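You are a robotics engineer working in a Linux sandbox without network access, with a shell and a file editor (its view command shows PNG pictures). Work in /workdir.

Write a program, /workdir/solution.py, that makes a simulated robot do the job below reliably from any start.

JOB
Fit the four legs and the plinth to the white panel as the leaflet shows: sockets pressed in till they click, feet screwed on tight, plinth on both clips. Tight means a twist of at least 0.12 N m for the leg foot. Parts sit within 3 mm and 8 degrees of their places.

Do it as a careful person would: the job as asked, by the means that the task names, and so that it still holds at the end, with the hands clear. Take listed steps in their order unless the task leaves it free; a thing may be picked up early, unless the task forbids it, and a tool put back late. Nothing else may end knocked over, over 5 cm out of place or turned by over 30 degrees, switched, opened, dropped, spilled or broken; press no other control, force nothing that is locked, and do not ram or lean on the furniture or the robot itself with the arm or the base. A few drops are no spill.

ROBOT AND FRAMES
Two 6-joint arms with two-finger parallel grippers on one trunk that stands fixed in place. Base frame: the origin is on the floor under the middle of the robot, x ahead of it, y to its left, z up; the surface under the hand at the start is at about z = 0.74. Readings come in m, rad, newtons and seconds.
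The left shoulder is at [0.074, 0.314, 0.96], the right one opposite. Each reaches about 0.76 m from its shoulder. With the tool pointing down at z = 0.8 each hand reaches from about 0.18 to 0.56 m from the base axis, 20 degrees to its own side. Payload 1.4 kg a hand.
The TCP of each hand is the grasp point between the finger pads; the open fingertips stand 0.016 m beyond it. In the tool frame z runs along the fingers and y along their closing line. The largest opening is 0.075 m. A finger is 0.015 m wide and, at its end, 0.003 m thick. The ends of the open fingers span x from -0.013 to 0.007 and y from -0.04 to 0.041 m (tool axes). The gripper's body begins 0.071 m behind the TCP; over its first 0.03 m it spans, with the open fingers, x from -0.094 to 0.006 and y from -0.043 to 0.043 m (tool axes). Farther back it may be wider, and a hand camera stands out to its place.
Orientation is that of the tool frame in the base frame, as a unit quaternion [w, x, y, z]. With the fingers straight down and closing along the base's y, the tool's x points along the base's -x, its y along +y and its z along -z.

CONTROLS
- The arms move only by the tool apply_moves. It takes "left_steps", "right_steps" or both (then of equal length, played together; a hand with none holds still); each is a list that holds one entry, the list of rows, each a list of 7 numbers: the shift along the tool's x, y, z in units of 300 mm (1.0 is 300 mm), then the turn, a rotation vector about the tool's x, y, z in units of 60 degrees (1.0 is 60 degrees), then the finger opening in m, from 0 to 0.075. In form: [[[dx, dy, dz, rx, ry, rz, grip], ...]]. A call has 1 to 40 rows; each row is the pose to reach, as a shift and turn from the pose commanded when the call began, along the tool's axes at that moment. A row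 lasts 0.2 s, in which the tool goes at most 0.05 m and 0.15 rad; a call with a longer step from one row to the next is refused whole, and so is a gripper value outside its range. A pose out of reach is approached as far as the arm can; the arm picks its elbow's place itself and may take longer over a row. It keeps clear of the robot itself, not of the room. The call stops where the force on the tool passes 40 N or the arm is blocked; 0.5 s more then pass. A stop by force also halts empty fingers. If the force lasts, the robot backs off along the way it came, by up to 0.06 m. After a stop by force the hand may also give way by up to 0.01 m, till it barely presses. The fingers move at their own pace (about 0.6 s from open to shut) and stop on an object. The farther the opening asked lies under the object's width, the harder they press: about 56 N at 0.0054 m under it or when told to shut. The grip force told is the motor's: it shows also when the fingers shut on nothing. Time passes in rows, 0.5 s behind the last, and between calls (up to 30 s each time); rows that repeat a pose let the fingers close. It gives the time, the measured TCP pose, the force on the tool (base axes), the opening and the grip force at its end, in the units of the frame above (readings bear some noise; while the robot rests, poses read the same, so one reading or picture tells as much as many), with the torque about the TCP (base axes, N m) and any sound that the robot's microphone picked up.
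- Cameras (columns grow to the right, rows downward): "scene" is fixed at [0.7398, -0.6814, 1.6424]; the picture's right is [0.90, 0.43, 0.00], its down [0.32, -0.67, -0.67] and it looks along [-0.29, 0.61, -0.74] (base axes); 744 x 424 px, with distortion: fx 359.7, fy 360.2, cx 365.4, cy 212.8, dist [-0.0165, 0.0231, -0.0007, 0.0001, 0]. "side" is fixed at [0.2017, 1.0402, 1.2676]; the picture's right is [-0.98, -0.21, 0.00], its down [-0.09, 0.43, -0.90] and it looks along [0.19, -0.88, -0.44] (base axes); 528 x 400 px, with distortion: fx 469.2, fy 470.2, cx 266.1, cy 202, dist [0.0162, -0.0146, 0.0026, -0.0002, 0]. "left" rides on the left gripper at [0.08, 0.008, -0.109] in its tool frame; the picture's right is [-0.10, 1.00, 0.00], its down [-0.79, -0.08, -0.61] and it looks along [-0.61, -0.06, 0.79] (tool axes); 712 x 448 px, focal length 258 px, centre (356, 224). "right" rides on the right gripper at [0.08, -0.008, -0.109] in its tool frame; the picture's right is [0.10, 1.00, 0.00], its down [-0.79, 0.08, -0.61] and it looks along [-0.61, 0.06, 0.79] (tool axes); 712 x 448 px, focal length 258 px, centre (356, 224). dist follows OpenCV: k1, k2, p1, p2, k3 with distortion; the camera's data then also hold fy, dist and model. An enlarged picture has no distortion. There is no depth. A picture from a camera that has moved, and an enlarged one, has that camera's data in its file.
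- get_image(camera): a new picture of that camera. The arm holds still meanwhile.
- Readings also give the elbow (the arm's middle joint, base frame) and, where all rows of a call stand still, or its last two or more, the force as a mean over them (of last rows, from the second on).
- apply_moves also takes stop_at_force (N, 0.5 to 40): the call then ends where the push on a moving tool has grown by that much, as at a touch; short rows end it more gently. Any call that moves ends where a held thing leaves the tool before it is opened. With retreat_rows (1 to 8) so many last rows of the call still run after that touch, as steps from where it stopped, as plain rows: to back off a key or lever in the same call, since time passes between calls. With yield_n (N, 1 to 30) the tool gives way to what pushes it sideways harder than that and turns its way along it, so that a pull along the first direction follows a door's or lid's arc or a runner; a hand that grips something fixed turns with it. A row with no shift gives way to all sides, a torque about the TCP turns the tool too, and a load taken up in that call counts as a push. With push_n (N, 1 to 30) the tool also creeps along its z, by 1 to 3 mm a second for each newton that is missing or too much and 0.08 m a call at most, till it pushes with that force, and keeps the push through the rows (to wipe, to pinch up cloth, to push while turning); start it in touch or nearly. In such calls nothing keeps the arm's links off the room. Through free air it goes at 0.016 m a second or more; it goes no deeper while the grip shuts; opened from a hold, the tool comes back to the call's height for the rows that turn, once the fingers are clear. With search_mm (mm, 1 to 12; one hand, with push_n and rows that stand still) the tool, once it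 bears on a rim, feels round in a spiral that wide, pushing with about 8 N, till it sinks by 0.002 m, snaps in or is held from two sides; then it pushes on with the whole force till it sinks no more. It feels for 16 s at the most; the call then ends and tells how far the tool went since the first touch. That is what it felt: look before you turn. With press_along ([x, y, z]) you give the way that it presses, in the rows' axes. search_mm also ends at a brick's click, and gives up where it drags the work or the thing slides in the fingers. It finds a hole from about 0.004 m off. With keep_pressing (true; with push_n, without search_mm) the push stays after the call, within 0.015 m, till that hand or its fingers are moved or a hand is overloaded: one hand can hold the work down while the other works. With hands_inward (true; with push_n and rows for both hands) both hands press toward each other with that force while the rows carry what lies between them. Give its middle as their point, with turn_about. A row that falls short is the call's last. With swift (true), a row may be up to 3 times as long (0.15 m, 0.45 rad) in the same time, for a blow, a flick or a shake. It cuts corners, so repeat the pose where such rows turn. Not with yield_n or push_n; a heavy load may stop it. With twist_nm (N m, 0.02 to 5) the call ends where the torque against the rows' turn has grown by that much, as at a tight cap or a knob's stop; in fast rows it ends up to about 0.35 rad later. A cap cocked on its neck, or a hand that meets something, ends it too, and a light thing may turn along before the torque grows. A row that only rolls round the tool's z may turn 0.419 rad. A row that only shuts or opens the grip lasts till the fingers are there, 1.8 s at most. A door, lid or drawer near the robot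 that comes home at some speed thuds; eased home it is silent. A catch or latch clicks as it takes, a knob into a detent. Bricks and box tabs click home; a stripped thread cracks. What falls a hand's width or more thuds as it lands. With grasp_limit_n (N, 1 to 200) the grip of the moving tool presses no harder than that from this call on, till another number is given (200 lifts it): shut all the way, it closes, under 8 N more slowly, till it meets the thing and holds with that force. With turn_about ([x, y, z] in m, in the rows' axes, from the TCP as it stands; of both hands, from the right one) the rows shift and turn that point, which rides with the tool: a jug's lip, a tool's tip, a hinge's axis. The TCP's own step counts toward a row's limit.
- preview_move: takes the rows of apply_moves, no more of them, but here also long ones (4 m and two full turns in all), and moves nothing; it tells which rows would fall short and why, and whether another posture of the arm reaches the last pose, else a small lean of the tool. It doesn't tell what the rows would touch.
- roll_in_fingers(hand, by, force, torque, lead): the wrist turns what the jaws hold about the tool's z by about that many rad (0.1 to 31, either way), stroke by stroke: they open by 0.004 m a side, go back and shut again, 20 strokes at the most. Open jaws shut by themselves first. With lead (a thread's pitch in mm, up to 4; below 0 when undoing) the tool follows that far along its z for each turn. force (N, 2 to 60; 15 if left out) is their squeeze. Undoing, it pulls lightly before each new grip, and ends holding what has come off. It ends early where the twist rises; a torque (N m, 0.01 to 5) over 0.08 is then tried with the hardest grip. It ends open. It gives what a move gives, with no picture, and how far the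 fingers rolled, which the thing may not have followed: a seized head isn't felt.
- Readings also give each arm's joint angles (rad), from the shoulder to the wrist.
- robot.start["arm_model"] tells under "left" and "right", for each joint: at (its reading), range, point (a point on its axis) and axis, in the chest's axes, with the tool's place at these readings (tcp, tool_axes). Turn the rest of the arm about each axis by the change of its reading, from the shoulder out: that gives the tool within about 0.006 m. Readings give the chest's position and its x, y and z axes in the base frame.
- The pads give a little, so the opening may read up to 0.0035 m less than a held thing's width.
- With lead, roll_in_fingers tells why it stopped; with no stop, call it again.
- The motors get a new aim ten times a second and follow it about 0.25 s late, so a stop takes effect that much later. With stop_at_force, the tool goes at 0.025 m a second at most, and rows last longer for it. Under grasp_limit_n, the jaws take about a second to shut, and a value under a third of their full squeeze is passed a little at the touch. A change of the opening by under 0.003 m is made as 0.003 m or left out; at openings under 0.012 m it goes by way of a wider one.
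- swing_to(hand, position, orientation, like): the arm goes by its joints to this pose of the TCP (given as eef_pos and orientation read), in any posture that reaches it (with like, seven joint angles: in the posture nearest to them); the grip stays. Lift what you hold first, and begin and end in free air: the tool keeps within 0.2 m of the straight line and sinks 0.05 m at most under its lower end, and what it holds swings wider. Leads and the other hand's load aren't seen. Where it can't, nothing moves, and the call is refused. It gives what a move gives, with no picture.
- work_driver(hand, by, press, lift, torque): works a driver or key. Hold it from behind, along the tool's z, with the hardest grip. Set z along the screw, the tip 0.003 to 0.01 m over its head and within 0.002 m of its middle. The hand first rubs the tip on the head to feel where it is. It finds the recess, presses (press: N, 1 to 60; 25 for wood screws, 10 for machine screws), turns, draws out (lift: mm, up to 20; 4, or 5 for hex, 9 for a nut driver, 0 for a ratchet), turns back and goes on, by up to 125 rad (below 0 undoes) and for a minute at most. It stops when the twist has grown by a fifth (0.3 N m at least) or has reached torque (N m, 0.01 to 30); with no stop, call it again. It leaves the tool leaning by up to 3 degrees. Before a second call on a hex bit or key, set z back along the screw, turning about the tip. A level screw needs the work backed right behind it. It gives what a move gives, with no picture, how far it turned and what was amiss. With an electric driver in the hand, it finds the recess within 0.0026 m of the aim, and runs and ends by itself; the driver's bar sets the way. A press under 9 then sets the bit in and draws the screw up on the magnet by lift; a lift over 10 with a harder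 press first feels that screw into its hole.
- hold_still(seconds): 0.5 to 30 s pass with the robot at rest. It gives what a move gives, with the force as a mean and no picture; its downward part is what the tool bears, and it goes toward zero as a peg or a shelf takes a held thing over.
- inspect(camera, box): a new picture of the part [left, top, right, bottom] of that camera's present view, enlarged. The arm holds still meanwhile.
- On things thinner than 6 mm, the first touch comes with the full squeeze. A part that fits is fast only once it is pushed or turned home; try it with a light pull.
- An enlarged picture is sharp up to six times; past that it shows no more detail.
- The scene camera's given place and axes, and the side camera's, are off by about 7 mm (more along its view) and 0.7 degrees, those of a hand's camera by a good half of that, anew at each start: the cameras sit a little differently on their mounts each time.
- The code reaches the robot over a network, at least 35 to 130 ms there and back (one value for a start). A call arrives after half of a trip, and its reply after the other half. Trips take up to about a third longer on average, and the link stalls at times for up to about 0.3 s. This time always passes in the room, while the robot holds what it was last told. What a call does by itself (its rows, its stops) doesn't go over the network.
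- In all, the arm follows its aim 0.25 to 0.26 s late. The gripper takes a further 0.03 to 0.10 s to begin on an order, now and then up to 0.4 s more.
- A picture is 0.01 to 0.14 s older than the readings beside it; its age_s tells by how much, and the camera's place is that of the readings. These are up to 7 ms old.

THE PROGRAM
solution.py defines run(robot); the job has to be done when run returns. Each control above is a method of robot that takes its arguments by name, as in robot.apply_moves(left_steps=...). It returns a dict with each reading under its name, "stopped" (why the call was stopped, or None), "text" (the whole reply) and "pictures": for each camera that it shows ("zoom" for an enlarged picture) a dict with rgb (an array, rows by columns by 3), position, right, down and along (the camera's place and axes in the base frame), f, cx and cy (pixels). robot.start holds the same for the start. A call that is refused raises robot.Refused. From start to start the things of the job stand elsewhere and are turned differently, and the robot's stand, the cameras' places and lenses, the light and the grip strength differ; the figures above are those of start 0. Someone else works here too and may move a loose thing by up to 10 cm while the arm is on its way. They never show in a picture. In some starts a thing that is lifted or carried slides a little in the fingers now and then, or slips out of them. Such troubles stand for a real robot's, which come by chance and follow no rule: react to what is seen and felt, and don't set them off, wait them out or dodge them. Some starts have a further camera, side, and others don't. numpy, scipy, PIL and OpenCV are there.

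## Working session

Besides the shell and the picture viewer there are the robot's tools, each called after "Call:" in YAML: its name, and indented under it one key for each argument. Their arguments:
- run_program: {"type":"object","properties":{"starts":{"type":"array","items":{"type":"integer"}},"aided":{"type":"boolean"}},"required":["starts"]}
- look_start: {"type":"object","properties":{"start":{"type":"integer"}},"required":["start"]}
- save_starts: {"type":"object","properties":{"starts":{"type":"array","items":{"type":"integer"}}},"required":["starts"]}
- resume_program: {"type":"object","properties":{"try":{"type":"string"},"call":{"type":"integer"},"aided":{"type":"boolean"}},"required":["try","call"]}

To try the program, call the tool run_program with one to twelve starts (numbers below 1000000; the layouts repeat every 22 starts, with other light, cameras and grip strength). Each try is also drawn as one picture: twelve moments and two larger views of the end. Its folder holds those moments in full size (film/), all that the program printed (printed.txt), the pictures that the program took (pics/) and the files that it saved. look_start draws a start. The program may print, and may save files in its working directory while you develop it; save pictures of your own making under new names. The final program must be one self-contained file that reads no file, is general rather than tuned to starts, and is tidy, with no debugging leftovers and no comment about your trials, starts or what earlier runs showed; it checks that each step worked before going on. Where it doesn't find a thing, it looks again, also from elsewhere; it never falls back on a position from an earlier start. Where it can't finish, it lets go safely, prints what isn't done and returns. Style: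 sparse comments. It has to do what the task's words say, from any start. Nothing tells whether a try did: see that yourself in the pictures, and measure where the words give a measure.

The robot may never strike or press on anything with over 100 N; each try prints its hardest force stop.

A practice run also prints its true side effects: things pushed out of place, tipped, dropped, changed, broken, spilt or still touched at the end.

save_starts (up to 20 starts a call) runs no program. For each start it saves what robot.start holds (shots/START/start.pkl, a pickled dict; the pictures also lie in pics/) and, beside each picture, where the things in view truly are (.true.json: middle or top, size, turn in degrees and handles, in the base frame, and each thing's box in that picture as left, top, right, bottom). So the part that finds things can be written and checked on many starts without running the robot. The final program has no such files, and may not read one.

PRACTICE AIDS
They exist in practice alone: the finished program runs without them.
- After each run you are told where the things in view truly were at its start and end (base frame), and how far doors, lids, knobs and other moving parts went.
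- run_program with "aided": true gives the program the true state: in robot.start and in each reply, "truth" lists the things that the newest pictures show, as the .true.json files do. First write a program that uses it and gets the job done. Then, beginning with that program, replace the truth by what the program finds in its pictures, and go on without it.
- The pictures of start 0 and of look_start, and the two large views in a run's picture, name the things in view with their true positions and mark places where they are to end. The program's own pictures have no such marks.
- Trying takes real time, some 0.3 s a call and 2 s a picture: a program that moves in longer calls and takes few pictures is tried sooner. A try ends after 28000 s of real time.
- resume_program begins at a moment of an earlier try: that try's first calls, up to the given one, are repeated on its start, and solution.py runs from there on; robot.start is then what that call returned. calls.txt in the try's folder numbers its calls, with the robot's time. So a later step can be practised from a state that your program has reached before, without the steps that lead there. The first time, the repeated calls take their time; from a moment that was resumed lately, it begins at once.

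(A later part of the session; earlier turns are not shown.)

```bash
cd /workdir; ls; ls dev; wc -l dev/p*.py
```

```text
dev
pics
runs
shots
solution.py
start0
build.py
e1.py
e2.py
h.py
lay.py
lib0.py
mont.py
p1_math.py
p2_shapes.py
p3_vision.py
p4_arm.py
p5_room.py
p6_find.py
p8_job.py
tools.py
x1.py
x10.py
x11.py
x12.py
x13.py
x2.py
x3.py
x4.py
x5.py
x6.py
x7.py
x8.py
x9.py
  165 dev/p1_math.py
  157 dev/p2_shapes.py
  167 dev/p3_vision.py
  196 dev/p4_arm.py
   99 dev/p5_room.py
  259 dev/p6_find.py
   68 dev/p8_job.py
 1111 total
```

```bash
cd /workdir/dev; cat p1_math.py p2_shapes.py
```

```text
"""Fits four legs and a plinth to the panel: sockets, tubes, clips, feet, plinth."""
import functools
import itertools

import cv2
import numpy as np
from scipy import ndimage
from scipy.optimize import least_squares
from scipy.spatial import ConvexHull
from scipy.spatial.transform import Rotation

MM = 0.001
DEG = np.pi / 180
TABLE = 0.74
X, Y, Z = np.eye(3)


class Trouble(Exception):
    """A step did not work; it may be tried again."""


class Slipped(Trouble):
    """The held part has left the fingers."""


# ---------------------------------------------------------------- poses

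def norm(v):
    return np.linalg.norm(v, axis=-1)


def unit(v):
    return v / np.maximum(norm(v), 1e-12)[..., None]


def turn(w):
    return cv2.Rodrigues(np.asarray(w, float))[0]


def turn_of(R):
    return Rotation.from_matrix(R[..., :3, :3]).as_rotvec()


def pose(p=(0, 0, 0), R=None):
    T = np.eye(4)
    T[:3, 3] = p
    if R is not None:
        T[:3, :3] = R
    return T


def inv(T):
    return pose(-T[:3, :3].T @ T[:3, 3], T[:3, :3].T)


def apply(T, points):
    return np.asarray(points, float) @ T[:3, :3].T + T[:3, 3]


def nudged(T, shift=(0, 0, 0), w=(0, 0, 0)):
    """T shifted and turned about its own origin, along the world's axes."""
    return pose(T[:3, 3] + shift, turn(w) @ T[:3, :3])


def gap(A, B):
    """The shift and turn that take A to B."""
    return np.r_[B[:3, 3] - A[:3, 3], turn_of(B[:3, :3] @ A[:3, :3].T)]


def between(A, B, t):
    d = gap(A, B) * t
    return nudged(A, d[:3], d[3:])


def onto(a, b):
    """The shortest turn that takes direction a to b."""
    c = np.cross(a, b)
    return (unit(c) if norm(c) > 1e-9 else X) * np.arctan2(norm(c), a @ b)


def lean(T):
    return np.arccos(np.clip(T[2, 2], -1, 1))


def wrap(angle):
    return (angle + np.pi) % (2 * np.pi) - np.pi


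def ring(n):
    t = np.arange(n) * 2 * np.pi / n
    return np.c_[np.cos(t), np.sin(t), np.zeros(n)]


# ---------------------------------------------------------------- arm kinematics

DOWN = np.diag([-1.0, 1.0, -1.0])
LINKS = np.array([[0, 0, 0], [0.02, 0, 0], [0, 0, 0.264], [0.245, 0, 0.06], [0, 0, -0.074], [0, 0, 0]])
AXES = [2, 1, 1, 1, 0, 2]
TCP = np.array([0.044, 0, 0.1663])
LOW = np.array([-2.0, -1.1, -1.17, -2.9, -1.4, -1.95])
HIGH = np.array([2.0, 1.9, 1.36, -0.15, 1.4, 1.95])
STIFFNESS = np.array([80.0, 80, 80, 10, 10, 10])


def pointing(heading, tilt=0.0):
    """Tool axes with the fingers down, then tilted up toward the heading."""
    return turn(Z * heading) @ turn(-Y * tilt) @ DOWN


def chain(base, q):
    """Tool poses, joint places and joint axes for joint angles q (..., 6)."""
    q = np.asarray(q, float)
    R = np.broadcast_to(np.eye(3), q.shape[:-1] + (3, 3)).copy()
    p = base
    places, axes = [], []
    for i, k in enumerate(AXES):
        p = p + R @ LINKS[i]
        places.append(p)
        axes.append(R[..., k].copy())
        c, s = np.cos(q[..., i, None]), np.sin(q[..., i, None])
        a, b = R[..., (k + 1) % 3].copy(), R[..., (k + 2) % 3].copy()
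        R[..., (k + 1) % 3], R[..., (k + 2) % 3] = c * a + s * b, c * b - s * a
    T = np.zeros(q.shape[:-1] + (4, 4))
    T[..., :3, :3] = R @ DOWN
    T[..., :3, 3] = p + T[..., :3, :3] @ TCP
    T[..., 3, 3] = 1
    return T, np.stack(places, -2), np.stack(axes, -2)


def joints_for(base, T):
    """Joint angles for tool poses T (..., 4, 4); NaN out of reach."""
    R = T[..., :3, :3]
    w = T[..., :3, 3] - R @ TCP - base
    yaw = np.arctan2(w[..., 1], w[..., 0])
    c, s = np.cos(yaw)[..., None], np.sin(yaw)[..., None]
    M = R @ DOWN
    m0, m1 = c * M[..., 0, :] + s * M[..., 1, :], c * M[..., 1, :] - s * M[..., 0, :]
    pitch = np.arctan2(m0[..., 2], M[..., 2, 2])
    r = np.hypot(w[..., 0], w[..., 1]) - LINKS[1, 0] - LINKS[4, 2] * np.sin(pitch)
    h = w[..., 2] - LINKS[4, 2] * np.cos(pitch)
    upper, fore = norm(LINKS[2:4])
    cos = (r * r + h * h - upper ** 2 - fore ** 2) / (2 * upper * fore)
    bend = np.arccos(np.where(abs(cos) <= 1, cos, np.nan))
    shoulder = np.arctan2(r, h) - np.arctan2(fore * np.sin(bend), upper + fore * cos)
    elbow = bend - np.arctan2(LINKS[3, 0], LINKS[3, 2])
    return np.stack([yaw, shoulder, elbow, pitch - shoulder - elbow,
                     np.arcsin(np.clip(-m1[..., 2], -1, 1)), np.arctan2(m1[..., 0], m1[..., 1])], -1)


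def slack(q):
    """How far the joints stay from their ends; below zero where q can't be had."""
    return np.nan_to_num(np.minimum(q - LOW, HIGH - q), nan=-9.0).min(-1)


def own_weight(base, q):
    """Rough torque of the arm's own weight on each joint."""
    T, places, axes = chain(base, q)
    middles = [(places[..., i, :] + places[..., i + 1, :]) / 2 for i in (1, 2, 3, 4)]
    middles.append(places[..., 5, :] + 0.07 * T[..., :3, 2])
    torque = np.zeros(np.shape(q))
    for i, (weight, middle) in enumerate(zip((14.4, 9.6, 4.6, 3.9, 5.9), middles), 2):
        arm = middle[..., None, :] - places[..., :i, :]
        torque[..., :i] += weight * (arm[..., 0] * axes[..., :i, 1] - arm[..., 1] * axes[..., :i, 0])
    return torque


# ---------------------------------------------------------------- shapes

BLACK, GREY, IVORY = np.array([80.0, 79, 84]), np.array([118.0, 118, 124]), np.array([235.0, 226, 196])
WHITE, BLUE, GREEN = np.array([240.0, 238, 232]), np.array([65.0, 95, 170]), np.array([175.0, 195, 165])
WOOD, HOLE = np.array([165.0, 140, 102]), np.array([85.0, 65, 45])


class Round:
    """A cylinder or sleeve on the z axis; sizes in mm."""

    def __init__(self, low, high, outer, colour, inner=0.0, at=(0, 0)):
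        self.low, self.high, self.outer, self.inner = (v * MM for v in (low, high, outer, inner))
        self.colour, self.side, self.at = colour, colour * 0.55, np.r_[at, 0] * MM

    def hit(self, o, d):
        """Distance along each ray from o, the surface's normal, and how much light gets there."""
        o = o - self.at
        a, b = (d[:, :2] ** 2).sum(1) + 1e-12, d[:, :2] @ o[:2]

        def span(r):
            root = b * b - a * (o[:2] @ o[:2] - r * r)
            root = np.sqrt(np.where(root > 0, root, np.nan))
            return (-b - root) / a, (-b + root) / a

        t0, t1 = (self.low - o[2]) / (d[:, 2] + 1e-12), (self.high - o[2]) / (d[:, 2] + 1e-12)
        near, far = span(self.outer)
        cap = np.minimum(t0, t1)
        t, out = np.maximum(near, cap), np.minimum(far, np.maximum(t0, t1))
        wall, bore = near > cap, np.zeros(len(d), bool)
        if self.inner:
            near, far = span(self.inner)
            bore = (near < t) & (far > t)
            t = np.where(bore, far, t)
        t = np.where((t < out) & (t > 0), t, np.inf)
        radial = unit((o + np.minimum(t, 9)[:, None] * d) * [1, 1, 0]) * np.where(bore, -1, 1)[:, None]
        return t, np.where((wall | bore)[:, None], radial, -np.sign(d[:, 2:]) * Z), np.where(bore, 0.7, 1.0)

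    def edges(self, eye, step):
        points, tangents = [], []
        heights = (self.high, self.low) if self.high - self.low > MM else (self.high,)
        for r in filter(None, (self.outer, self.inner)):
            c = ring(int(np.clip(2 * np.pi * r / step, 14, 90)))
            points += [c * r + Z * z for z in heights]
            tangents += [np.cross(Z, c)] * len(heights)
        eye = (eye - self.at) * [1, 1, 0]
        if norm(eye) > self.outer and self.high - self.low > 2 * step:
            z = np.arange(self.low + step, self.high - step / 2, step)[:, None]
            for sign in (1, -1):
                points.append(turn(Z * sign * np.arccos(self.outer / norm(eye))) @ unit(eye) * self.outer + z * Z)
                tangents.append(Z + 0 * z)
        return np.vstack(points) + self.at, np.vstack(tangents)

    def distance(self, p):
        r = np.hypot(p[..., 0] - self.at[0], p[..., 1] - self.at[1]) - self.outer
        h = np.maximum(self.low - p[..., 2], p[..., 2] - self.high)
        return np.hypot(np.maximum(r, 0), np.maximum(h, 0)) + np.minimum(np.maximum(r, h), 0)

    @functools.cache
    def skin(self, step):
        heights = np.linspace(self.low, self.high, int((self.high - self.low) / step) + 2)
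        return np.vstack([ring(14) * self.outer + Z * z for z in heights]) + self.at


class Block:
    """The convex hull of some corners; sizes in mm."""

    def __init__(self, corners, colour, side=None):
        self.corners = np.array(corners, float) * MM
        self.colour, self.side = colour, colour * 0.6 if side is None else side
        self.planes = np.unique(ConvexHull(self.corners).equations.round(7) + 0.0, axis=0)
        on = abs(self.corners @ self.planes[:, :3].T + self.planes[:, 3]) < 1e-6
        self.lines = [(self.corners[i], self.corners[j]) for i, j in itertools.combinations(range(len(on)), 2)
                      if (on[i] & on[j]).sum() > 1]
        self.known = {}

    def hit(self, o, d):
        rate = d @ self.planes[:, :3].T + 1e-12
        t = -(self.planes[:, :3] @ o + self.planes[:, 3]) / rate
        entry = np.where(rate < 0, t, -np.inf)
        near, far = entry.max(1), np.where(rate > 0, t, np.inf).min(1)
        return np.where((near < far) & (near > 0), near, np.inf), self.planes[entry.argmax(1), :3], np.ones(len(d))

    def edges(self, eye, step):
        if step not in self.known:
            points, tangents = [np.zeros((0, 3))], [np.zeros((0, 3))]
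            for a, b in self.lines:
                n = min(int(norm(b - a) / step + 0.5), 50)
                points.append(a + (np.arange(n)[:, None] + 1) / (n + 1) * (b - a))
                tangents.append(np.tile(unit(b - a), (n, 1)))
            self.known[step] = np.vstack(points), np.vstack(tangents)
        return self.known[step]

    def distance(self, p):
        return (p @ self.planes[:, :3].T + self.planes[:, 3]).max(-1)

    def skin(self, step):
        return np.vstack([self.corners, self.edges(None, step)[0]])


def box(x, y, z, colour=BLACK, side=None):
    return Block(list(itertools.product(x, y, z)), colour, side)


class Body:
    """A rigid thing: its kind, its solids and its pose."""

    def __init__(self, kind, T, solids=None):
        self.kind, self.T, self.solids = kind, T, solids or SHAPES[kind]
        self.points = np.vstack([s.skin(10 * MM) for s in self.solids])
        self.centre = (self.points.min(0) + self.points.max(0)) / 2
        self.radius = norm(self.points - self.centre).max()

    @property
    def middle(self):
        return apply(self.T, self.centre)

    def distance(self, points):
        local = apply(inv(self.T), points)
        return np.min([s.distance(local) for s in self.solids], 0)


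HOLES = [(65, 100), (65, -100), (-95, 100), (-95, -100)]
PEG, SOCKET_FLOOR, SOCKET_TOP, TUBE_TOP, CLIP_TOP, PAD_LOW, FOOT_TOP = 11, 15, 41, 126, 16, 32, 44
SLOT_HEIGHT, PLINTH_TOP = 30, 145

SHAPES = {
    "panel": [box((-135, 135), (-150, 150), (-18, 0), WHITE, WOOD * 0.9),
              box((123, 133), (-148, 148), (0, 0.02), BLUE)] + [Round(0, 0.02, 7.2, HOLE, at=at) for at in HOLES],
    "socket": [Round(0, PEG, 7, BLACK), Round(PEG, SOCKET_FLOOR, 28, BLACK),
               Round(SOCKET_FLOOR, SOCKET_TOP, 22, BLACK, 18)],
    "tube": [Round(0, 96, 17, BLACK), Round(96, TUBE_TOP, 17, BLACK, 11.5)],
    "clip": [Round(0, CLIP_TOP, 21, IVORY, 18), box((20, 32), (-3, 3), (0, CLIP_TOP), IVORY),
             Block([(x, s * y, z) for x in (32, 35) for s in (1, -1)
                    for y, z in ((5, 0), (10, 4), (10, 12), (5, 16))], IVORY)],
    "foot": [Round(0, 26, 10, GREY), Round(26, PAD_LOW, 15, GREY), Round(PAD_LOW, FOOT_TOP, 25.7, GREY)],
    "plinth": [box((0, 16), (-150, 150), (0, PLINTH_TOP), GREEN)] + [
        box(x, (c + s * y0, c + s * y1), (SLOT_HEIGHT - h, SLOT_HEIGHT + h))
        for c in (100, -100) for s in (1, -1)
        for x, y0, y1, h in (((-8, -5), 5, 14, 16), ((-5, 0), 11, 14, 16), ((-1, 0), 14, 26, 9))],
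    "block": [box((-77, 77), (-77, 77), (0, 18), WOOD)],
    "high block": [box((-77, 77), (-77, 77), (0, 24), WOOD)],
    "rest": [box((-31, 47), (-62, 62), (-8, 28), WOOD)],
}


def fingers(width, grow=0.0):
    """The two fingers in the tool frame, each in a lower and an upper piece."""
    sections = ((16, -6, 3), (-25, -32, 11), (-48, -55, 20), (-58, -93, 25), (-71, -93, 25))
    return [Block([(x, s * y, z + (grow if z > 0 else 0)) for z, back, thick in piece
                   for x in (7 + grow, back - grow) for y in (width / 2 / MM - grow, width / 2 / MM + thick + grow)],
                  BLACK * 0.7) for s in (1, -1) for piece in (sections[:3], sections[2:])]


HOUSING = [box((-94, 7), (-46, 46), (-101, -68)), Round(-200, -101, 31, BLACK, at=(-44, 0))]
CAMERA_ARM = [box((72, 104), (-20, 20), (-135, -103)), box((-15, 72), (-12, 12), (-124, -113))]
```

```bash
cd /workdir/dev; cat p3_vision.py p4_arm.py
```

```text
# ---------------------------------------------------------------- pictures and model fitting

class View:
    """A picture, its camera's pose, and the bodies of the robot that hide a part of it."""

    def __init__(self, picture, T, hidden=()):
        self.rgb, self.T, self.hidden = np.asarray(picture["rgb"]), T, list(hidden)
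        self.f, self.centre = picture["f"], np.array([picture["cx"], picture["cy"]]) - PIXEL_ORIGIN
        self.size = np.array(self.rgb.shape[1::-1])

    @property
    def eye(self):
        return self.T[:3, 3]

    def covered(self, bodies):
        """The pixels in which the bodies lie."""
        mask = np.zeros(self.rgb.shape[:2], np.uint8)
        for body in bodies:
            for solid in body.solids:
                pixels, depth = self.project(apply(body.T, solid.skin(10 * MM)))
                if (depth > 0.01).sum() > 2:
                    cv2.fillConvexPoly(mask, cv2.convexHull(np.int32(8 * pixels[depth > 0.01])), 1, shift=3)
        return mask

    def uncovered(self, bodies=()):
        return 1 - cv2.dilate(self.covered(self.hidden + list(bodies)), np.ones((5, 5), np.uint8))

    def from_above(self, image, grid):
        """The image's values on a level grid of points; zero where the picture doesn't show them."""
        corner = np.array([grid[0, 1] - grid[0, 0], grid[1, 0] - grid[0, 0], grid[0, 0] - self.eye])
        lens = np.array([[self.f, 0, self.centre[0]], [0, self.f, self.centre[1]], [0, 0, 1]])
        values = cv2.warpPerspective(image, lens @ (corner @ self.T[:3, :3]).T, grid.shape[1::-1],
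                                     flags=cv2.INTER_NEAREST | cv2.WARP_INVERSE_MAP)
        x, y, z = grid[:, :1, 0] - self.eye[0], grid[:1, :, 1] - self.eye[1], grid[0, 0, 2] - self.eye[2]
        ahead = x * self.T[0, 2] + y * self.T[1, 2] + z * self.T[2, 2]
        values[(ahead < 0.03) | (x * x + y * y + z * z > 0.65 ** 2)] = 0
        return values

    def project(self, points):
        p = (np.asarray(points) - self.eye) @ self.T[:3, :3]
        return self.centre + self.f * p[..., :2] / np.maximum(p[..., 2:], 1e-3), p[..., 2]

    def rays(self, pixels):
        return unit(np.c_[(pixels - self.centre) / self.f, np.ones(len(pixels))]) @ self.T[:3, :3].T

    def inside(self, pixels, border=1):
        return ((pixels >= border) & (pixels < self.size - 1 - border)).all(-1)

    def shows(self, points, others=()):
        """Which points lie in the picture with nothing in front of them."""
        pixels, depth = self.project(points)
        front = trace(self.eye, unit(points - self.eye), self.hidden + list(others))[0]
        return self.inside(pixels) & (depth > 0.02) & (front > norm(points - self.eye))


PIXEL_ORIGIN = 0.5


def trace(eye, rays, bodies):
    """For each ray the distance to the first body, that body's number and its expected colour."""
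    depth, owner, colour = np.full(len(rays), np.inf), np.full(len(rays), -1), np.tile(WOOD, (len(rays), 1))
    for k, body in enumerate(bodies):
        to = body.middle - eye
        near = np.flatnonzero((to @ to - np.maximum(rays @ to, 0) ** 2) < body.radius ** 2 * 1.1)
        if not len(near):
            continue
        R = body.T[:3, :3]
        o, d = (eye - body.T[:3, 3]) @ R, rays[near] @ R
        for solid in body.solids:
            t, normal, light = solid.hit(o, d)
            first = t < depth[near]
            if first.any():
                up = np.clip(normal[first] @ R[2], -0.2, 1)[:, None]
                i = near[first]
                depth[i], owner[i] = t[first], k
                colour[i] = (solid.side + up * (solid.colour - solid.side)) * light[first, None]
    return depth, owner, colour


def expected_edges(body, view, others, step, outline):
    """The body's edge points that should show: places, pixels, normals and colour steps across them."""
    local_eye = apply(inv(body.T), view.eye)
    points, tangents = (np.vstack(v) for v in zip(*(s.edges(local_eye, step) for s in body.solids)))
    points, tangents = apply(body.T, points), tangents @ body.T[:3, :3].T
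    pixels, depth = view.project(points)
    keep = view.inside(pixels, 4) & (depth > 0.03)
    points, tangents, pixels, depth = points[keep], tangents[keep], pixels[keep], depth[keep]
    normals = unit(view.project(points + 1e-5 * tangents)[0] - pixels)[:, ::-1] * [1, -1]
    aside = normals * (0.12 * MM * view.f / depth)[:, None]
    bodies = [body] + list(others) + view.hidden
    far, owner, colour = trace(view.eye, view.rays(np.vstack([pixels - aside, pixels + aside])), bodies)
    far, owner, colour = far.reshape(2, -1), owner.reshape(2, -1), colour.reshape(2, -1, 3)
    behind = far - norm(points - view.eye)
    change = np.log(colour[1] + 10) - np.log(colour[0] + 10)
    keep = (owner == 0).any(0) & (behind > -MM).any(0) & (owner <= len(others)).all(0) & (norm(change) > 0.3)
    if outline:
        keep &= norm(change) > 0.8
    return points[keep], pixels[keep], normals[keep], change[keep]


def find_edges(view, pixels, normals, change, reach):
    """How far along its normal each expected edge lies in the picture, and how plain it is there."""
    pitch = max(0.5, reach / 20)
    s = np.arange(-int(reach / pitch) - 5, int(reach / pitch) + 6) * pitch
    along = normals[:, ::-1] * [1, -1]
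    profile = 0
    for side in (-1.0, 0.0, 1.0):
        at = ((pixels + side * along)[:, None] + s[:, None] * normals[:, None]).astype(np.float32)
        profile = profile + cv2.remap(view.rgb, at, None, cv2.INTER_LINEAR, borderMode=cv2.BORDER_REPLICATE) / 3.0
    way = unit(change)[:, None]
    level = (np.log(profile + 10) * way).sum(2)
    rise = level[:, 6:] - level[:, :-6]
    peak = (rise[:, 1:-1] >= rise[:, :-2]) & (rise[:, 1:-1] >= rise[:, 2:])
    merit = np.minimum(rise[:, 1:-1] / norm(change)[:, None], 0.5) * peak * (1 - 0.5 * (s[4:-4] / s[-4]) ** 2)
    best, rows = merit.argmax(1), np.arange(len(pixels))
    level = (profile ** EDGE_POWER * way).sum(2)
    slope = (level[:, 2:] - level[:, :-2])[rows[:, None], best[:, None] + np.arange(7)]
    weight = np.maximum(slope - 0.5 * slope.max(1, keepdims=True), 0) + 1e-9
    offset = s[best + 4] + (weight * np.arange(-3, 4)).sum(1) / weight.sum(1) * pitch
    return offset, merit[rows, best]


EDGE_POWER = 1.0


def refine(body, views, doubt, others=(), reaches=(6, 3, 1.5, 1), prior=None, step=2.5 * MM):
    """Fits the body's pose to its edges in the views.

    doubt is the prior's spread (mm and degrees, world axes) or its 6 x 6 information.
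    Returns the share of the expected edges that were found in place, their number and the fit's information.
    """
    prior = body.T.copy() if prior is None else prior
    if np.ndim(doubt) == 1:
        doubt = np.diag((np.array(doubt) * np.repeat([MM, DEG], 3)) ** -2.0)
    found, count, information = 0.0, 0, np.zeros((6, 6))
    for reach in reaches:
        slopes, misses, plain, scales, strong = [], [], [], [], []
        for view in views:
            points, pixels, normals, change = expected_edges(body, view, others, step, reach > 4)
            if not len(points):
                continue
            p = (points - view.eye) @ view.T[:3, :3]
            scale = view.f / p[:, 2]
            offset, merit = find_edges(view, pixels, normals, change, max(2.0, reach * MM * np.median(scale)))
            across = np.c_[normals, -(normals * p[:, :2]).sum(1) / p[:, 2]] * scale[:, None] @ view.T[:3, :3].T
            slopes.append(np.c_[across, np.cross(points - body.T[:3, 3], across)])
            misses.append(offset)
            plain.append(merit > 0.1)
            scales.append(scale)
            strong.append(norm(change) > 0.8)
        if not slopes:
            return 0.0, 0, information
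        J, miss, plain, scale, strong = (np.concatenate(v) for v in (slopes, misses, plain, scales, strong))
        noise = 0.3 + 0.12 * MM * scale
        d, pull = np.zeros(6), doubt @ gap(body.T, prior)
        for soft in (1.0, 0.7, 0.45, 0.3, 0.2, 0.2):
            width = np.maximum(noise * 1.5, soft * reach * MM * scale)
            weight = plain / (1 + ((miss - J @ d) / width) ** 2) ** 2 / (noise + width / 3) ** 2 / 4
            information = J.T @ (J * weight[:, None])
            d = np.linalg.solve(information + doubt, J.T @ (weight * miss) + pull)
        body.T = nudged(body.T, d[:3], d[3:])
        agree = plain & (abs(miss - J @ d) < 2.2 * noise)
        count, weight = int(agree.sum()), np.where(strong, 1, 0.15)
        found = agree @ weight / weight.sum()
    return found, count, information



# ---------------------------------------------------------------- one arm

FRICTION = np.array([3, 13, 15, 11, 9, 9]) * 1e-3
# Spread of what the readings miss: joint zeros, flex, play, base shift and tilt, camera shift and turn.
READING_ERRORS = np.array([20, 20, 20, 60, 50, 50, 0.01, 2, 3, 10, 20, 0.01, 2, 1, 1, 1, 1.5, 1.5,
                           8, 8, 5, 6, 10, 0.01, 4, 4, 4, 10, 10, 10]) * 1e-3
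WIDEST = 0.075


def camera_pose(picture):
    axes = np.array([picture["right"], picture["down"], picture["along"]]).T
    return pose(picture["position"], Rotation.from_matrix(axes).as_matrix())


class Arm:
    """Moves one arm in true room coordinates and takes pictures with its camera."""

    def __init__(self, robot, side):
        self.robot, self.side, self.sign = robot, side, 1 if side == "left" else -1
        self.base = np.array([0.06, 0.3 * self.sign, 0.96])
        self.errors, self.sightings = np.zeros(len(READING_ERRORS)), []
        self.q, self.way, self.aim = None, np.zeros(6), None
        self.lag = {1: FRICTION.copy(), -1: -FRICTION}
        self.held, self.grip = None, WIDEST
        self.note(robot.start)
        self.lens = robot.start["pictures"][side]
        camera, tool = camera_pose(self.lens), chain(self.base, self.q)[0]
        self.mount = pose([0.08, 0.008 * self.sign, -0.1095], (inv(tool) @ camera)[:3, :3])
        self.skew = (tool @ self.mount)[:3, 3] - camera[:3, 3]

    def note(self, reply):
        self.reply, self.width = reply, reply[self.side + "_gripper_width"]
        self.force = np.array(reply[self.side + "_contact_force"])
        R = Rotation.from_quat(np.roll(reply[self.side + "_orientation"], -1)).as_matrix()
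        self.arrive(pose(reply[self.side + "_eef_pos"], R))

    def arrive(self, T):
        q = joints_for(self.base, T)
        if np.isfinite(q).all():
            if self.q is not None:
                self.way = np.where(abs(q - self.q) > 0.006, np.sign(q - self.q), self.way)
            self.q = q

    # The true hand differs from the readings; a few pictures of the panel tell how.

    def truly(self, q, way=0.0, errors=None):
        e = self.errors if errors is None else errors
        q = q + e[:6] + e[6:12] * own_weight(self.base, q) + e[12:18] * way
        return pose(self.base + e[18:21], turn(e[21:24])) @ chain(np.zeros(3), q)[0]

    def joints(self, T):
        e = self.errors
        q = joints_for(np.zeros(3), inv(pose(self.base + e[18:21], turn(e[21:24]))) @ T) - e[:6]
        return q - e[6:12] * own_weight(self.base, q)

    def true_mount(self, errors=None):
        e = self.errors if errors is None else errors
        return nudged(self.mount, e[24:27], e[27:30])

    @property
    def T(self):
        return self.truly(self.q, self.way)

    def calibrate(self, panel, movable):
        """Fits the reading errors to the sightings of the panel, and its place too if it is movable."""
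        q, way, seen, root = (np.array(v) for v in zip(*self.sightings))

        def placed(x):
            return nudged(panel.T, x[-3:] * [1, 1, 0], Z * x[-1]) if movable else panel.T

        def misses(x):
            errors = x[:-3] * READING_ERRORS
            found, P = self.truly(q, way, errors) @ self.true_mount(errors) @ seen, placed(x)
            miss = np.c_[found[:, :3, 3] - P[:3, 3], turn_of(found[:, :3, :3] @ P[:3, :3].T)]
            miss = (root @ miss[..., None]).ravel()
            return np.r_[miss / (1 + miss ** 2 / 9) ** 0.25, x]

        x = least_squares(misses, np.r_[self.errors / READING_ERRORS, 0, 0, 0], method="lm").x
        self.errors, panel.T = x[:-3] * READING_ERRORS, placed(x)

    # Pictures.

    def own_bodies(self, T):
        return [Body("hand", T, fingers(self.width, 1.5)), Body("hand", T, HOUSING)]

    def look(self, points=None):
        """A picture from the hand, enlarged round the points if some are given."""
        if points is None:
            picture = self.robot.get_image(camera=self.side)["pictures"][self.side]
        else:
            whole = View(self.lens, self.T @ self.true_mount())
            pixels = whole.project(points)[0]
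            low, high = np.clip([pixels.min(0), pixels.max(0)], 0, whole.size)
            half = whole.size * np.clip(((high - low) / whole.size).max(), 1 / 6, 1) / 2
            middle = np.clip((low + high) / 2, half, whole.size - half)
            frame = [int(round(v)) for v in (*(middle - half), *(middle + half))]
            picture = self.robot.inspect(camera=self.side, box=frame)["pictures"]["zoom"]
        self.arrive(nudged(camera_pose(picture), self.skew) @ inv(self.mount))
        view = View(picture, self.T @ self.true_mount(), self.own_bodies(self.T))
        view.q, view.way, view.width = self.q, self.way, self.width
        return view

    # Motion.

    def call(self, name, **arguments):
        try:
            self.note(getattr(self.robot, name)(**arguments))
        except self.robot.Refused as refusal:
            raise Trouble(f"{name} was refused: {refusal}") from None
        stopped = self.reply["stopped"] or ("fell short" if " short" in self.reply["text"] else "")
        if stopped:
            self.aim = None
        if "left the tool" in stopped:
            raise Slipped("a part slipped out of the fingers")
        return stopped

    def take_aim(self):
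        """Makes the command known again after a stop."""
        T = chain(self.base, self.q)[0]
        try:
            self.call("swing_to", hand=self.side, position=T[:3, 3].tolist(),
                      orientation=np.roll(Rotation.from_matrix(T[:3, :3]).as_quat(), 1).tolist())
        except Slipped:
            raise
        except Trouble:
            pass
        self.aim = joints_for(self.base, T)

    def command(self, aims, grip=None, **options):
        """Sends one row for each set of joint angles; tells why the arm stopped early, if it did."""
        if self.aim is None:
            self.take_aim()
        self.grip = self.grip if grip is None else grip
        aims = np.array(aims)
        while len(aims):
            steps = inv(chain(self.base, self.aim)[0]) @ chain(self.base, aims[:40])[0]
            turns = turn_of(steps)
            n = max(1, int(np.cumprod(norm(turns) < 1.5).sum()))
            rows = np.c_[steps[:n, :3, 3] / 0.3, turns[:n] / (60 * DEG), np.full(n, self.grip)]
            stopped = self.call("apply_moves", **{self.side + "_steps": [rows.tolist()]}, **options)
            if stopped:
                return stopped
            self.aim, aims = aims[n - 1], aims[n:]
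        return ""

    def paced(self, path, speed):
        """Rows along a path of joint angles that start and end gently."""
        path = np.array(path)
        dense = np.vstack([np.linspace(a, b, 12, endpoint=False) for a, b in zip(path, path[1:])] + [path[-1:]])
        T = chain(self.base, dense)[0]
        shifts = norm(np.diff(T[:, :3, 3], axis=0))
        turns = norm(turn_of(T[1:, :3, :3] @ T[:-1, :3, :3].transpose(0, 2, 1)))
        length = np.r_[0, np.cumsum(np.maximum(shifts / 0.042, turns / 0.125) / speed + 1e-9)]
        n = int(np.ceil(length[-1] + 0.8)) if length[-1] > 0.5 else 1
        strides = np.r_[0.6, np.ones(n - 2), 0.6] if n > 1 else np.ones(1)
        at = np.cumsum(strides) / strides.sum() * length[-1]
        return np.array([np.interp(at, length, joint) for joint in dense.T]).T

    def follow(self, path, speed=1.0, grip=None, **options):
        """Leads the joints along a path, with the command far enough ahead to beat their friction."""
        if self.aim is None:
            self.take_aim()
        start = stuck = self.q
        aims, lead, way = [self.aim], self.aim - self.q, np.zeros(6)
        for q in self.paced([self.q, *path], speed * 0.9):
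            moves = abs(q - stuck) > 0.002
            way, stuck = np.where(moves, np.sign(q - stuck), way), np.where(moves, q, stuck)
            lead = np.where(moves, np.where(way > 0, self.lag[1], self.lag[-1]), lead)
            aims.append(stuck + lead)
        aims = [row for a, b in zip(aims, aims[1:]) for row in self.split(a, b)]
        stopped = self.command(aims, grip, **options)
        if stopped and not options:
            raise Trouble(f"the {self.side} arm was stopped: {stopped}")
        if not stopped:
            for sign, lag in self.lag.items():
                lag += ((way == sign) & (sign * (self.q - start) > 0.05)) * 0.25 * np.clip(
                    self.aim - self.q - lag, -0.008, 0.008)
        return stopped

    def split(self, a, b):
        step = gap(*chain(self.base, [a, b])[0])
        return np.linspace(a, b, int(max(norm(step[:3]) / 0.047, norm(step[3:]) / 0.135)) + 2)[1:]

    def line(self, T, start=None):
        """Joint angles along the straight way to T."""
        start = self.T if start is None else start
        n = int(norm(gap(start, T) * np.repeat([1, 0.2], 3)) / 0.02) + 1
        return self.joints(np.array([between(start, T, (i + 1) / n) for i in range(n)]))

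    def glide(self, T, speed=0.5, grip=None, **options):
        path = self.line(T, self.truly(self.q))
        if slack(path).min() < -0.06:
            raise Trouble("a pose is out of reach")
        return self.follow(path, speed, grip, **options)
```

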